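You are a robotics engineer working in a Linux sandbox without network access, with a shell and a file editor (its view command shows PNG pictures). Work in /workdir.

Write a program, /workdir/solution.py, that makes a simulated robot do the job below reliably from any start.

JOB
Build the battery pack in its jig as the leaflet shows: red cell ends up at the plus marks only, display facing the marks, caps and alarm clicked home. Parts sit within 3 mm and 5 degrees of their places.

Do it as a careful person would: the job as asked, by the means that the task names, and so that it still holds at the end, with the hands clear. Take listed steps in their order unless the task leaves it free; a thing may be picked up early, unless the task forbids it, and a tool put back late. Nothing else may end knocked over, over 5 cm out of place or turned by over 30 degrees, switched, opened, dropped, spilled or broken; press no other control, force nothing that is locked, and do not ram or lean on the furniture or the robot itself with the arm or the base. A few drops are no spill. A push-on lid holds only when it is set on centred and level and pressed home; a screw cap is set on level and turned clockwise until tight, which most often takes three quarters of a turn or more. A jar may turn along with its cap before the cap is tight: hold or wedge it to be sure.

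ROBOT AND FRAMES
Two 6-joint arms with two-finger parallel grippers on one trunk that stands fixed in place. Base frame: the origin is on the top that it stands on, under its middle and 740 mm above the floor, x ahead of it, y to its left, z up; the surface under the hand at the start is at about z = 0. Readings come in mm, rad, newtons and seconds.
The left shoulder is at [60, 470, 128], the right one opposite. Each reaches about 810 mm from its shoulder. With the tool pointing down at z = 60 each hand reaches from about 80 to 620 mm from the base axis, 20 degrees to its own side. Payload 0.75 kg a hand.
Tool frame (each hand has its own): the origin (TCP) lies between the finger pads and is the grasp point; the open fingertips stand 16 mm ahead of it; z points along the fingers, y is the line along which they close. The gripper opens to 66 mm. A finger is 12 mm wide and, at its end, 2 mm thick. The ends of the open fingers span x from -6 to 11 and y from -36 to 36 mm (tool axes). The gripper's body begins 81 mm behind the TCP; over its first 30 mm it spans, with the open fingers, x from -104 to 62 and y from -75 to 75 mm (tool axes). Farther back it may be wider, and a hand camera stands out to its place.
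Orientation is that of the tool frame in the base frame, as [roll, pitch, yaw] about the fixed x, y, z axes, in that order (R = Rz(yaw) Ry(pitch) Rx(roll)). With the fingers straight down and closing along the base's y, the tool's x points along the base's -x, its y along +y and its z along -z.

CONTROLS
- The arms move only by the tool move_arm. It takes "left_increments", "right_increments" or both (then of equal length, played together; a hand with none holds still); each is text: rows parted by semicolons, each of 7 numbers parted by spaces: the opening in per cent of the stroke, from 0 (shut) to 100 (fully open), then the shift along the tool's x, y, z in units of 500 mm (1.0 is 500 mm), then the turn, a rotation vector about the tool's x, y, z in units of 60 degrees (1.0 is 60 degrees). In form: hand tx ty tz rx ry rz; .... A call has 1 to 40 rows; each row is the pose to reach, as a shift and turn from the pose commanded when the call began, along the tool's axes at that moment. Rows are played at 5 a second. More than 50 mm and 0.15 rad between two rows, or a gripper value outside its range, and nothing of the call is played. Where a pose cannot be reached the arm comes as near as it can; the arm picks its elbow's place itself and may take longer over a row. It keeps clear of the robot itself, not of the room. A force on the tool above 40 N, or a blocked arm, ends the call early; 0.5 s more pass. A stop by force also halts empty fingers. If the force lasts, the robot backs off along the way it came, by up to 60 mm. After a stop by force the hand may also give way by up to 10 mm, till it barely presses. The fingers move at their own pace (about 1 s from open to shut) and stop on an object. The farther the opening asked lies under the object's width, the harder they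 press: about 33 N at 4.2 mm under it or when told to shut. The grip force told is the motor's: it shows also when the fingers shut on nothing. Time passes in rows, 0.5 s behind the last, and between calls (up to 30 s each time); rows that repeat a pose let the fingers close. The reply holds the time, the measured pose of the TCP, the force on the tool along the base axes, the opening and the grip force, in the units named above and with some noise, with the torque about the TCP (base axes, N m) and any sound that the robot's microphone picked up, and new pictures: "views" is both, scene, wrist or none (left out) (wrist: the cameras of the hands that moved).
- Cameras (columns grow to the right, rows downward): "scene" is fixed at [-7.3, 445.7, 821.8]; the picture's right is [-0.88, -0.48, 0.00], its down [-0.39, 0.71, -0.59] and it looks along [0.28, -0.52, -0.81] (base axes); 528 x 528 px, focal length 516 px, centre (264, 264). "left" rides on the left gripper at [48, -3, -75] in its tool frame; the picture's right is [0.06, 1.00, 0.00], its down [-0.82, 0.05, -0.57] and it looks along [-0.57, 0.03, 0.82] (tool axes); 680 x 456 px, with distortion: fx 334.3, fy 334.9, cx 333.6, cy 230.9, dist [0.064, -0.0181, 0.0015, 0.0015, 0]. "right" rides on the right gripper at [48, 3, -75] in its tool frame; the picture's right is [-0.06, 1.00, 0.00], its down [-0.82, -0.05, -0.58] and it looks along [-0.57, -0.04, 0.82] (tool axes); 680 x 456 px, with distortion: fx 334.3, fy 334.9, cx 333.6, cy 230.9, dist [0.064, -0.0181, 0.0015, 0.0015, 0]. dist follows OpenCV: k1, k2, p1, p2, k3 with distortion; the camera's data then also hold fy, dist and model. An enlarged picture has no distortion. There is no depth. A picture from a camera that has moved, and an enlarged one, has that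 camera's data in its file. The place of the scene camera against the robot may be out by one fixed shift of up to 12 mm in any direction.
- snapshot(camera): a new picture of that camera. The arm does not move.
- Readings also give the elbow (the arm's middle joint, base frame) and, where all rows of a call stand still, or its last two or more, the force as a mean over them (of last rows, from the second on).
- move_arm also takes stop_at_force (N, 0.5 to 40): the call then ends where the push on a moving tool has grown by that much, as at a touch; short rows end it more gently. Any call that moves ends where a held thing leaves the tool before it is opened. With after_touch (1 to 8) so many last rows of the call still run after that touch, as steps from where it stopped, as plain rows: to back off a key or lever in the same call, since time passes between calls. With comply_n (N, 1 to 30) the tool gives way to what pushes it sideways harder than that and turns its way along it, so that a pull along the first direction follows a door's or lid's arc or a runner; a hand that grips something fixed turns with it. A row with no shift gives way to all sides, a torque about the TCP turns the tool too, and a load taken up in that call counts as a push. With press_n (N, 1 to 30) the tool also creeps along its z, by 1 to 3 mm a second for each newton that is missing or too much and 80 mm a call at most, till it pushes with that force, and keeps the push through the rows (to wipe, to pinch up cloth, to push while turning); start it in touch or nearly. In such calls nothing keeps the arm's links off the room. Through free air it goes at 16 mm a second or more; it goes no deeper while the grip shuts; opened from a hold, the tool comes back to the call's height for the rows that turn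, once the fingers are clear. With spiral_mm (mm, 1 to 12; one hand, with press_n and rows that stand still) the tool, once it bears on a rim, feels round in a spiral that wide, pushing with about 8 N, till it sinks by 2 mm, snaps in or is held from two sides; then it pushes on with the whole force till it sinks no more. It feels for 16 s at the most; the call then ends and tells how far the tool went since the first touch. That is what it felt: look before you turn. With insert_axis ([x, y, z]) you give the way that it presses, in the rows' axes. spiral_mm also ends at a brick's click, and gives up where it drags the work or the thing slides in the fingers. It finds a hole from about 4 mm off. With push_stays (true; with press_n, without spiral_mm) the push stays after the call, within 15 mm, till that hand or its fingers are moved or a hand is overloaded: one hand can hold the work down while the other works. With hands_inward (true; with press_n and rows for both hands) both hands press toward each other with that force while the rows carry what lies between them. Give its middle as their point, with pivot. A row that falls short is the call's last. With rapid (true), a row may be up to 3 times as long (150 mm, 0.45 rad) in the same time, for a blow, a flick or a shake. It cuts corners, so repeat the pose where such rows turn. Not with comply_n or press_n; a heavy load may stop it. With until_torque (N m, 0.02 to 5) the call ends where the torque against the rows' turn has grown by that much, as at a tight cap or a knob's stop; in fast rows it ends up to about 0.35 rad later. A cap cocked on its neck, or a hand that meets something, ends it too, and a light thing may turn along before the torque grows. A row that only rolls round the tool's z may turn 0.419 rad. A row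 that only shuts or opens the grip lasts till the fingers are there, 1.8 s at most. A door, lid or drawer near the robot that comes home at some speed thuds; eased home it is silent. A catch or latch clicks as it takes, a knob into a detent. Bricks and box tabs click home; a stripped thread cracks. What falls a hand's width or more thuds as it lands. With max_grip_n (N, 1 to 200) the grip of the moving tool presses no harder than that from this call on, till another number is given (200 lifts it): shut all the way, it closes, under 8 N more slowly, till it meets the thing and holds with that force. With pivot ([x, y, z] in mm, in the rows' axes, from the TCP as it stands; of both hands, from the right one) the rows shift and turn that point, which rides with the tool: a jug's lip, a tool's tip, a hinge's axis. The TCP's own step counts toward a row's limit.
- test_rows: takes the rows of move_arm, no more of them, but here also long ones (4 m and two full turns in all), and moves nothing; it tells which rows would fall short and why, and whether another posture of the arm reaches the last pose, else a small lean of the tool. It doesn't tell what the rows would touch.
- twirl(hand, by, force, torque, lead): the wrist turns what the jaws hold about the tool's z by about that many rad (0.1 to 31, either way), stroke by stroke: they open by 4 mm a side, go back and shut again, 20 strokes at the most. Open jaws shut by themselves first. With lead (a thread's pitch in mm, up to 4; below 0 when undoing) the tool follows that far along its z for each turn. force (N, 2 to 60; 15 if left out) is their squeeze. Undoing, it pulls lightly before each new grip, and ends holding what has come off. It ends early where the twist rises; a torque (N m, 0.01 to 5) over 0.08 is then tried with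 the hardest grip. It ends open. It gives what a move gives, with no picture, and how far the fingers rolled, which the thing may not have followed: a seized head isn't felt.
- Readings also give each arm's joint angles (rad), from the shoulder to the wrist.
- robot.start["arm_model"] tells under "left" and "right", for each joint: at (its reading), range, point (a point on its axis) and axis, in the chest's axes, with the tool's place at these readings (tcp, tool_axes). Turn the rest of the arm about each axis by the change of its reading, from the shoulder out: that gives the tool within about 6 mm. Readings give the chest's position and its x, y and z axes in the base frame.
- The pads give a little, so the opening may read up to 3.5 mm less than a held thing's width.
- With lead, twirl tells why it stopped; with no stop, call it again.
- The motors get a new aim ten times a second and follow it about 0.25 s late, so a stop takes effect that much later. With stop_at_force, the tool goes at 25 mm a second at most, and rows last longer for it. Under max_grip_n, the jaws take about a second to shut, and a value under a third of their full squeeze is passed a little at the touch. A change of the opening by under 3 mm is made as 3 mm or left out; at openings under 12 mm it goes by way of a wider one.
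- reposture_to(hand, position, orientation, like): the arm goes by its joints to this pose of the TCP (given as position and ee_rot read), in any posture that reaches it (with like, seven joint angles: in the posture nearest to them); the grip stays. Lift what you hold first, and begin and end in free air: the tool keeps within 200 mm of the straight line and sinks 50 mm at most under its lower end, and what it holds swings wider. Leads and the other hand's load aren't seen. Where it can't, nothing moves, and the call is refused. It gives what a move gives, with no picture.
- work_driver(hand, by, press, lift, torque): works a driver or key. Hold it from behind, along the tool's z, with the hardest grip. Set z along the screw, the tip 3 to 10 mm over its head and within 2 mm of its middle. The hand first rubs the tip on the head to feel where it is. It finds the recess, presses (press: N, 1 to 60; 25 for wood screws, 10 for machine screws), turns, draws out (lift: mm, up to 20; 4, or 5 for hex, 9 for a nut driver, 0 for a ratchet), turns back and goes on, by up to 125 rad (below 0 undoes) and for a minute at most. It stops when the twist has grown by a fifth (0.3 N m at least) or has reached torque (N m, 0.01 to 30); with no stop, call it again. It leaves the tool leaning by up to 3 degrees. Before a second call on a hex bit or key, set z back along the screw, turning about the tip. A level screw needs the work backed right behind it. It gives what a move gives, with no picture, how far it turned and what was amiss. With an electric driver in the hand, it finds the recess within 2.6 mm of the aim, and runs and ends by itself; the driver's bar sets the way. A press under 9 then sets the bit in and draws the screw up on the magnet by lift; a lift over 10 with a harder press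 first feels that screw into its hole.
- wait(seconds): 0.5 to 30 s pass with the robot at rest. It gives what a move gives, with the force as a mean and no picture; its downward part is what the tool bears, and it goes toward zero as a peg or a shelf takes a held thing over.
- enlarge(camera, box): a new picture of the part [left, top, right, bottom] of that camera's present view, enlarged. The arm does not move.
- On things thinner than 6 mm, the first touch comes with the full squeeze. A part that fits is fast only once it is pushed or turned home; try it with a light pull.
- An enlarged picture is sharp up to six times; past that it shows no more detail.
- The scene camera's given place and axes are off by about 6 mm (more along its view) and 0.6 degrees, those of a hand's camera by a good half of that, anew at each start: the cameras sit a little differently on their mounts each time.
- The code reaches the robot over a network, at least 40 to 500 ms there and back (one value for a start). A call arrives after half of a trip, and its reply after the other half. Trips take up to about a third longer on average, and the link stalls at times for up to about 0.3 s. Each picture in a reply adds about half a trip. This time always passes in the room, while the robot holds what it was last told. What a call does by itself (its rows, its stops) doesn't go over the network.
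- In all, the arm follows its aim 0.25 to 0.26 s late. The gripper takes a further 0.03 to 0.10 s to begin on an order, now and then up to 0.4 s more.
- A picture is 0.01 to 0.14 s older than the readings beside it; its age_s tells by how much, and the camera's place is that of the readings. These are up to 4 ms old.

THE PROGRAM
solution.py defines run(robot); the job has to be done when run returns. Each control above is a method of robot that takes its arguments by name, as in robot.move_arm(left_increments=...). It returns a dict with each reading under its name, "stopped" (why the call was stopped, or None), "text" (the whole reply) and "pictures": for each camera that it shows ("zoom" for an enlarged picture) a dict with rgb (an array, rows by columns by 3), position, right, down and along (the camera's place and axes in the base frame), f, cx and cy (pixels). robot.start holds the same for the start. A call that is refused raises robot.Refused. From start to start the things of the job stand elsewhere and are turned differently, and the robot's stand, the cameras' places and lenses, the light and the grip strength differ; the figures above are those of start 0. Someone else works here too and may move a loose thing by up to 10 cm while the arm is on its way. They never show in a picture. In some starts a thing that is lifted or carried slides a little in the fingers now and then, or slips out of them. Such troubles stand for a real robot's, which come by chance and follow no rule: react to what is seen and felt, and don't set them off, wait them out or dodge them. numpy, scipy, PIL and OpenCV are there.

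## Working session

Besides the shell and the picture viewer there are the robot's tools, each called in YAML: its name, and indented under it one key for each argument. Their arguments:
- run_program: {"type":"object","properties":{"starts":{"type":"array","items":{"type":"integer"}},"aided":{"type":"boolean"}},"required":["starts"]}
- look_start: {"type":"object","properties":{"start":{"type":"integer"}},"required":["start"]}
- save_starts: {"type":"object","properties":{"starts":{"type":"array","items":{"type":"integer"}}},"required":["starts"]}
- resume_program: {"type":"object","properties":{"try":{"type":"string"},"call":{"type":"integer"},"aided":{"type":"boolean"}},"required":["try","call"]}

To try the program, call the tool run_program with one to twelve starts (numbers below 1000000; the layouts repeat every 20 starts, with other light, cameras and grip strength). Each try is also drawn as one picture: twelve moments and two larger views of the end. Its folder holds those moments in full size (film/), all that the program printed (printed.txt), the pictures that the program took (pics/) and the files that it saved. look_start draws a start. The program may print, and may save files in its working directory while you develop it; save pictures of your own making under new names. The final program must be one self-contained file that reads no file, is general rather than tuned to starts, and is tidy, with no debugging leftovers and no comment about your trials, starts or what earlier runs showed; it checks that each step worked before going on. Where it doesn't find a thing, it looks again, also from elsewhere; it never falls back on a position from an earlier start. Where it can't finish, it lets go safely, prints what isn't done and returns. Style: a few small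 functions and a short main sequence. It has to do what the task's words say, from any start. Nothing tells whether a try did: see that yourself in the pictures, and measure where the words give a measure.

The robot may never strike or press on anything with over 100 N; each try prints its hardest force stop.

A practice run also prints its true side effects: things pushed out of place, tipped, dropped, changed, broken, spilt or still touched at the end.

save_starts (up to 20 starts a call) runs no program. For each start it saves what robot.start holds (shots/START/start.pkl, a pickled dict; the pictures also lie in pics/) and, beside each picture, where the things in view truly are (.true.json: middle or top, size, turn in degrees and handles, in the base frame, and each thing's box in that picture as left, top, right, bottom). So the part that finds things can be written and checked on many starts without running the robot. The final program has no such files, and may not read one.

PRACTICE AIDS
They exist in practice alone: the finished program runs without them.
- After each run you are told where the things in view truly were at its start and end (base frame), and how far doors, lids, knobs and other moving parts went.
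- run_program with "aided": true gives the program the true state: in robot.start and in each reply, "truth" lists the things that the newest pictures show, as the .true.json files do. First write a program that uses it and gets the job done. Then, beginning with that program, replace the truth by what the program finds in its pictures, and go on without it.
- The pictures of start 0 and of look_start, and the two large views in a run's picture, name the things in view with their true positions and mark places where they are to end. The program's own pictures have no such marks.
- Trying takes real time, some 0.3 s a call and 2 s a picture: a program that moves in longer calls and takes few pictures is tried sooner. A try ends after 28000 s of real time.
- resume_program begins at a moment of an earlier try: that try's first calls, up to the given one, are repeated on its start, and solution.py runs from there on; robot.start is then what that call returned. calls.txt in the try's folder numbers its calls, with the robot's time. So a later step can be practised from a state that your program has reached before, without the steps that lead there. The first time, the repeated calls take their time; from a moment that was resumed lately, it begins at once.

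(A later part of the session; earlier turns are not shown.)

View /tmp/m.png

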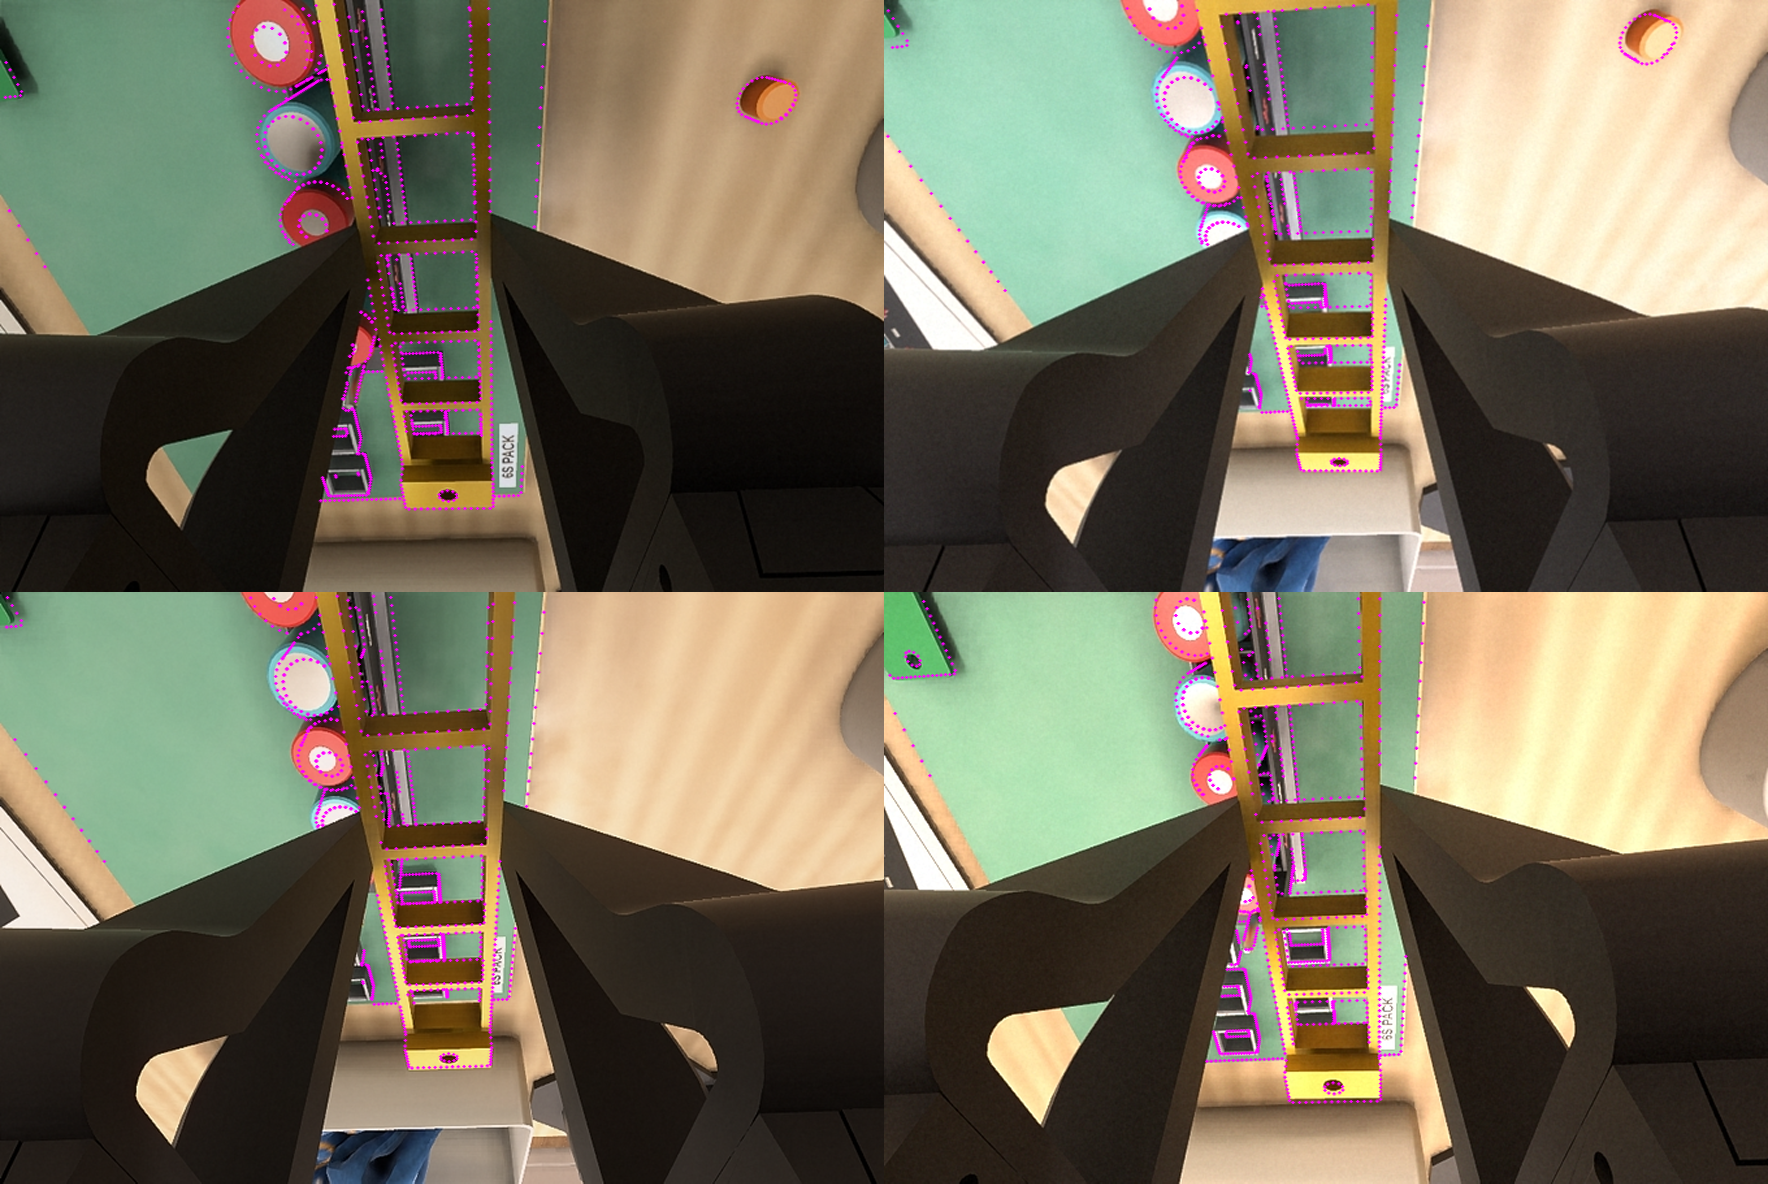

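```bash
cd /workdir && wc -l src/*
```

```text
   63 src/a_geom.py
  131 src/b_shape.py
  132 src/c_parts.py
  165 src/d_fit.py
   60 src/e_hand.py
  215 src/f_arm.py
  116 src/g_bench.py
   86 src/h_see.py
  163 src/i_recognise.py
   90 src/j_plan.py
  190 src/k_skills.py
  100 src/l_main.py
 1511 total
```

```bash
cd /workdir && cat src/a_geom.py src/b_shape.py src/c_parts.py
```

```text
"""Builds the battery pack in its jig, in the leaflet's order.

The board and the parts are modelled as boxes and cylinders and fitted to the pictures. Each sighting of
the board also tells an arm where it truly is. A part is measured before the grasp and again in the
fingers, sunk into its seat by feel, and checked by its click or in a picture. After any setback the
hands are freed and the whole bench is searched anew.
"""
from functools import lru_cache
from itertools import product

import cv2
import numpy as np
from numpy.linalg import inv, norm
from scipy.ndimage import gaussian_filter1d, maximum_filter1d
from scipy.spatial.transform import Rotation

X, Y, Z = np.eye(3)
RNG = np.random.default_rng(0)


class Trouble(Exception):
    """A step that did not work out."""


# ---------------------------------------------------------------- poses
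# 4 x 4 matrices in mm, angles in degrees. These functions also take stacks of them.

def pose(shift=(0, 0, 0), rot=np.eye(3)):
    out = np.zeros(np.broadcast_shapes(np.shape(shift)[:-1], rot.shape[:-2]) + (4, 4))
    out[..., :3, :3], out[..., :3, 3], out[..., 3, 3] = rot, shift, 1
    return out


def turn(axis, degrees):
    v = np.radians(degrees)[..., None] * axis
    return pose(rot=Rotation.from_rotvec(v.reshape(-1, 3)).as_matrix().reshape(v.shape + (3,)))


def apply(t, points):
    shift = t[:3, 3] if t.ndim == 2 else t[..., None, :3, 3]
    return np.asarray(points, float) @ t[..., :3, :3].swapaxes(-1, -2) + shift


def step(v):
    """The pose of six numbers: a shift and a rotation vector."""
    return pose(v[..., :3]) @ turn(v[..., 3:], 1.0)


def unstep(t):
    spin = Rotation.from_matrix(t[..., :3, :3].reshape(-1, 3, 3)).as_rotvec(degrees=True)
    return np.concatenate([t[..., :3, 3], spin.reshape(t.shape[:-2] + (3,))], -1)


def lattice(xs, ys, zs):
    return np.array(np.meshgrid(xs, ys, zs)).reshape(3, -1).T


def unit(v):
    return v / np.maximum(norm(v, axis=-1, keepdims=True), 1e-9)


def angle(a, b):
    return np.degrees(np.arccos(np.clip((unit(a) * unit(b)).sum(-1), -1, 1)))


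# ---------------------------------------------------------------- shapes

PAINT = dict(wood=(202, 169, 134), mat=(112, 162, 137), black=(52, 52, 52), dark=(15, 15, 15),
             grey=(122, 122, 122), white=(215, 215, 210), silver=(198, 192, 186), teal=(50, 105, 108),
             red=(205, 68, 62), yellow=(190, 157, 46), pcb=(68, 148, 92), orange=(225, 125, 50),
             amber=(200, 145, 40), blue=(62, 108, 190))
HUE = {name: i for i, name in enumerate(PAINT)}


def tones(rgb):
    """Red against green, blue against green and brightness, all as logarithms."""
    logs = np.log(np.asarray(rgb, np.float32) + 20)
    return logs @ np.float32([[1, 0, 0.15], [-1, -1, 0.15], [0, 1, 0.15]])


TONES = tones(list(PAINT.values()))


def box(paint, size, z0, z1, at=(0, 0), bevel=0.0):
    half = np.array(size) / 2
    return [(*(at - half), z0, *(at + half), z1, HUE[paint], 0, bevel)]


def disc(paint, width, z0, z1, at=(0, 0), bevel=0.0):
    return [box(paint, (width, width), z0, z1, at)[0][:7] + (1, bevel)]


def walls(paint, outer, inner, z0, z1, at=(0, 0)):
    (ox, oy), (ix, iy) = outer, inner
    return [solid for s in (-1, 1) for solid in
            box(paint, ((ox - ix) / 2, oy), z0, z1, (at[0] + s * (ox + ix) / 4, at[1]))
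            + box(paint, (ix, (oy - iy) / 2), z0, z1, (at[0], at[1] + s * (oy + iy) / 4))]


class Shape:
    """Upright boxes and cylinders, with sample points along their edges."""

    def __init__(self, solids, spacing=1.5):
        table = np.array(solids, float)
        self.solids = solids
        self.lo, self.hi = table[:, :3], table[:, 3:6]
        self.paint, self.round, self.bevel = table[:, 6].astype(int), table[:, 7] > 0, table[:, 8]
        self.mid, self.half = (self.lo + self.hi) / 2, (self.hi - self.lo) / 2
        self.bounds = np.array([self.lo.min(0), self.hi.max(0)])
        self.corners = lattice(*self.bounds.T)
        self.spacing = spacing
        point, n1, n2, owner = (np.concatenate(c) for c in zip(*self.outline()))
        e = 0.01
        a, b, across = (self.gaps(point + e * i * n1 + e * j * n2) < 0 for i, j in ((1, -1), (-1, 1), (1, 1)))
        ridge = ~(a | b | across).any(1)
        seam = (a.any(1) ^ b.any(1)) & ~((a | b) & (self.paint == self.paint[owner, None])).any(1)
        real = ridge | seam
        self.edges = point[real], n1[real], n2[real], owner[real]

    def outline(self):
        for i, (mid, half) in enumerate(zip(self.mid, self.half)):
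            def spread(length):
                n = int(np.clip(length / self.spacing, 1, 70))
                return (np.arange(n)[:, None] + 0.5) / n
            if self.round[i]:
                a = spread(max(2 * np.pi * half[0], 10 * self.spacing)) * 2 * np.pi
                out = np.cos(a) * X + np.sin(a) * Y
                lines = [(mid + out * half[0] + s * half[2] * Z, out, s * Z) for s in (-1, 1)]
            else:
                lines = [(mid + half * (a * u + b * v + (2 * spread(2 * half @ w) - 1) * w), a * u, b * v)
                         for u, v, w in ((X, Y, Z), (Y, Z, X), (Z, X, Y)) if half @ w > 0.6
                         for a in (-1, 1) for b in (-1, 1)]
            for p, n1, n2 in lines:
                yield p, n1 + 0 * p, n2 + 0 * p, np.full(len(p), i)

    def gaps(self, points):
        """Distance from each point to each solid; below zero inside."""
        d = np.abs(points[:, None] - self.mid)
        q = d - self.half
        if self.round.any():
            q[:, self.round, 0] = np.hypot(d[:, self.round, 0], d[:, self.round, 1]) - self.half[self.round, 0]
            q[:, self.round, 1] = -1e3
        return np.linalg.norm(np.maximum(q, 0), axis=2) + np.minimum(q.max(2), 0)

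    def skin(self, count):
        """Points spread over the outside, with their normals and paints."""
        points = RNG.uniform(self.bounds[0] - 0.5, self.bounds[1] + 0.5, (150 * count, 3))
        gaps = self.gaps(points)
        near = np.flatnonzero(np.abs(gaps.min(1) - 0.25) < 0.25)[:count]
        points, gaps = points[near], gaps[near]
        normals = unit(np.transpose([self.gaps(points + 0.01 * axis).min(1) - gaps.min(1) for axis in (X, Y, Z)]))
        return points - 0.5 * normals, normals, self.paint[gaps.argmin(1)]

    def cast(self, eye, rays):
        """How far along each ray the shape is met, and the paint there."""
        far, paint = np.full(len(rays), np.inf), np.zeros(len(rays), int)
        per = 1 / np.where(np.abs(rays) < 1e-9, 1e-9, rays)
        a, b = (self.bounds[0] - eye) * per, (self.bounds[1] - eye) * per
        use = np.flatnonzero(np.minimum(a, b).max(1) <= np.maximum(a, b).min(1))
        if len(use):
            enter, leave = [], []
            for k in range(3):
                a, b = np.outer(per[use, k], self.lo[:, k] - eye[k]), np.outer(per[use, k], self.hi[:, k] - eye[k])
                enter.append(np.minimum(a, b))
                leave.append(np.maximum(a, b))
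            if self.round.any():
                flat, to = rays[use, :2], self.mid[self.round, :2] - eye[:2]
                aa, bb = (flat ** 2).sum(1, keepdims=True) + 1e-12, flat @ to.T
                root = bb ** 2 - aa * ((to ** 2).sum(1) - self.half[self.round, 0] ** 2)
                reach = np.sign(root) * np.sqrt(np.abs(root))
                enter[0][:, self.round], leave[0][:, self.round] = (bb - reach) / aa, (bb + reach) / aa
            enter = np.maximum(np.maximum(enter[0], enter[1]), enter[2])
            enter[(enter > np.minimum(np.minimum(leave[0], leave[1]), leave[2])) | (enter < 0)] = np.inf
            far[use], paint[use] = enter.min(1), self.paint[enter.argmin(1)]
        return far, paint

    def edges_from(self, eye):
        """Edge points as sharp corners and as they look rounded, and their directions, with the cylinders' flanks."""
        point, n1, n2, owner = self.edges
        ray, along = unit(point - eye), np.cross(n1, n2)
        facing = np.c_[(ray * n1).sum(1), (ray * n2).sum(1)] < 0
        side = unit(np.cross(along, ray))
        side *= np.sign((side * (n1 + n2)).sum(1, keepdims=True))
        side = np.where(facing.all(1, keepdims=True), unit(n1 + n2), side)
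        points, alongs = [point], [along]
        for i in np.flatnonzero(self.round & (self.half[:, 2] > 1)):
            to = eye - self.mid[i]
            spread = np.arccos(min(1, self.half[i, 0] / np.hypot(to[0], to[1])))
            height = np.arange(self.lo[i, 2] + 1, self.hi[i, 2] - self.bevel[i] - 0.5, self.spacing)[:, None] * Z
            for a in np.arctan2(to[1], to[0]) + np.array([-spread, spread]):
                points.append(self.mid[i] * (1, 1, 0) + self.half[i, 0] * (np.cos(a) * X + np.sin(a) * Y) + height)
                alongs.append(Z + 0 * height)
        rounded = point + self.bevel[owner, None] * (side - n1 - n2)
        return np.concatenate(points), np.concatenate([rounded] + points[1:]), np.concatenate(alongs)


# ---------------------------------------------------------------- the kit
# Every frame has its origin at the middle of the underside, y along the pack towards its
# plus end, and x pointing away from the marks.

BOARD_TOP, PITCH, PIN_Y = 9.2, 25.0, 83.5
ENDS = (1, -1)


def case_solids():
    s = walls("black", (28, 153.4), (22.6, 147.6), BOARD_TOP, 38.7) + box("black", (22.6, 147.6), BOARD_TOP, 13.2)
    for k in range(6):
        at = (-14.2, (2.5 - k) * PITCH)
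        s += box("black", (22.6, 2.4), 13.2, 38.7, (0, at[1] + PITCH / 2)) if k else []
        s += box("white" if k % 2 else "red", (0.4, 10.2), 27.9, 31.1, at)
        s += [] if k % 2 else box("red", (0.4, 3.2), 24.4, 34.6, at)
    for end in ENDS:
        s += box("black", (28, 13.3), BOARD_TOP, 66.5, (0, 83.35 * end), 0.6)
        s += disc("silver", 4.8, 66.5, 94, (0, PIN_Y * end), 2.2)
    return s


def board_solids():
    """The project board with its jig, holders and rails."""
    s = box("mat", (255.7, 545.6), BOARD_TOP - 0.6, BOARD_TOP, (45, 0))
    s += walls("grey", (40.7, 193.1), (29.5, 181.5), BOARD_TOP, 19.7)
    s += walls("grey", (11.5, 27.3), (4.4, 19.7), BOARD_TOP, 16.2, (3.3, -189.9))
    for k in range(6):
        s += walls("grey", (28.7, 28.7), (22.7, 22.7), BOARD_TOP, 22.8, (60 * (k // 3) - 17, 45 * (k % 3) + 142.2))
    for end in ENDS:
        s += box("grey", (104.8, 8), BOARD_TOP, 17.7, (111.1, 50 * end - 112), 0.6)
    return s


def cell_solids():
    return (disc("silver", 16.3, 0, 0.1) + disc("teal", 19.5, 0.1, 1.1) + disc("teal", 21.2, 1.1, 58.2)
            + disc("red", 21.2, 58.2, 69) + disc("red", 19.5, 69, 69.9) + disc("silver", 8.8, 69.9, 70))


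def spacer_solids():
    s = walls("yellow", (28, 153), (22, 147), 2.4, 10.6)
    for k in range(-2, 3):
        s += box("yellow", (22, 3), 2.4, 10.6, (0, k * PITCH))
    for end in ENDS:
        s += box("yellow", (28, 14), 0, 16, (0, PIN_Y * end)) + disc("dark", 5.6, -0.02, 16.02, (0, PIN_Y * end))
    return s


def contact_solids():
    s = box("pcb", (28, 181), 0, 3) + walls("white", (9.4, 24.4), (4, 19), 3, 10, (0, -32))
    s += box("amber", (13.8, 22), 3, 9.8, (0, 40)) + box("amber", (8, 15.6), 9.8, 16.9, (0, 40))
    for k in range(-2, 3):
        s += box("silver", (4.2, 42.2), 3, 3.2, (-10.5 if k % 2 else 10.5, k * PITCH))
    return s + [solid for end in ENDS for solid in disc("dark", 5.8, -0.02, 3.02, (0, PIN_Y * end))]


def lock_cap_solids():
    return disc("orange", 16, 0, 13) + disc("orange", 13, 13, 14.5) + disc("dark", 6, -0.02, 1)


def alarm_solids():
    s = box("black", (12.8, 38), 6, 30, bevel=1.0) + box("silver", (3.6, 18.4), 0, 6)
    s += box("red", (0.5, 30.3), 12.3, 26, (-6.65, 0))
    return s + [solid for end in ENDS for solid in disc("grey", 9, 30, 30.3, (0, 9.1 * end))]


def socket_cap_solids():
    return (box("blue", (13.4, 21), 0, 8.9) + box("blue", (13.2, 20.8), 8.9, 16.8, bevel=0.8)
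            + box("dark", (10.5, 18), -0.02, 1))


class Kind:
    """A kind of part: its shape, the ways it can lie, and the ways it can be pinched.

    lies are its turns about y at rest. folds is in how many turns about z it looks the same.
    A pinch is (point, closing axis, width, cost). The part meets its seat entry mm above home.
    """

    def __init__(self, name, solids, count, lies, folds, entry, pinches, clicks=False):
        self.name, self.shape, self.count = name, Shape(solids), count
        self.pinches, self.entry, self.clicks = pinches, entry, clicks
        self.skin = self.shape.skin(400)
        self.twins = turn(Z, np.arange(folds) * 360 / folds)
        self.middle = self.shape.bounds[1, 2] / 2 * Z
        turns = turn(Y, np.array(lies)) @ pose(-self.middle)
        self.rests = pose(-apply(turns, self.shape.corners)[..., 2].min(1)[:, None] * Z) @ turns


class Part:
    """One part. Its place is in the tool's frame while an arm holds it, and else in the base frame."""

    def __init__(self, kind, at):
        self.kind, self.place, self.origin, self.arm, self.seat = kind, at, at, None, None

    @property
    def at(self):
        return self.arm.tool @ self.place if self.arm else self.place

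    @at.setter
    def at(self, at):
        self.place = inv(self.arm.tool) @ at if self.arm else at

    @property
    def middle(self):
        return apply(self.at, self.kind.middle)


BOARD = Shape(board_solids() + case_solids(), 2.0)
STAND = Shape(disc("grey", 96, 0, 90) + disc("grey", 64, 90, 450, (-10, 0))
              + box("black", (320, 220), 0, 30, (10, 470)) + box("black", (320, 220), 0, 30, (10, -470)), 20)
CELL = Kind("cell", cell_solids(), 6, (0, 180, 90), 24, 25.5,
            [(z * Z, Y, 21, cost) for z, cost in ((12, 0), (22, 0.3), (35, 2), (48, 0.3), (58, 0))])
SPACER = Kind("spacer", spacer_solids(), 1, (0,), 2, 27.5,
              [((0, y, 6), X, 28, abs(y) / 12) for y in (0, -25, 25, -50, 50)])
CONTACT = Kind("contact board", contact_solids(), 1, (0,), 1, 10.3,
               [(0.5 * Z, X, 28, 0), ((0, 36, 8.5), X, 13.8, 3), ((0, -28, 8.5), X, 9.4, 5)])
LOCK_CAP = Kind("lock cap", lock_cap_solids(), 2, (0, 180, 90), 24, 7.3,
                [(7.25 * Z, Y, 16, 0), (7.25 * Z, Z, 14.5, 4)], clicks=True)
ALARM = Kind("alarm", alarm_solids(), 1, (0, 90, -90, 180), 1, 6,
             [(21 * Z, X, 12.8, 0), (15.1 * Z, Z, 30.2, 6)] + [((x, 0, 19), Y, 38, 1 + abs(x)) for x in (0, -3, 3)],
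             clicks=True)
SOCKET_CAP = Kind("socket cap", socket_cap_solids(), 1, (0, 90, 180), 2, 7,
                  [(9 * Z, X, 13.4, 0), (8.4 * Z, Z, 16.8, 5)] + [((x, 0, 9), Y, 21, abs(x)) for x in (0, -3, 3)],
                  clicks=True)
KINDS = (CELL, SPACER, CONTACT, LOCK_CAP, ALARM, SOCKET_CAP)

# The leaflet's steps: the kind of part, its seat, and the kind of part that it is aimed by (None for the board).
STEPS = [(CELL, pose((0, (k - 2.5) * PITCH, 13.2 if k % 2 else 83.2)) @ turn(Y, 180 * (k + 1)), None) for k in range(6)]
STEPS += [(SPACER, pose(66.5 * Z), None), (CONTACT, pose(83.7 * Z), SPACER)]
STEPS += [(LOCK_CAP, pose((0, PIN_Y * end, 86.7)), None) for end in ENDS]
STEPS += [(ALARM, pose((0, -32, 87.7)), CONTACT), (SOCKET_CAP, pose((0, 40, 93.5)), CONTACT)]
```

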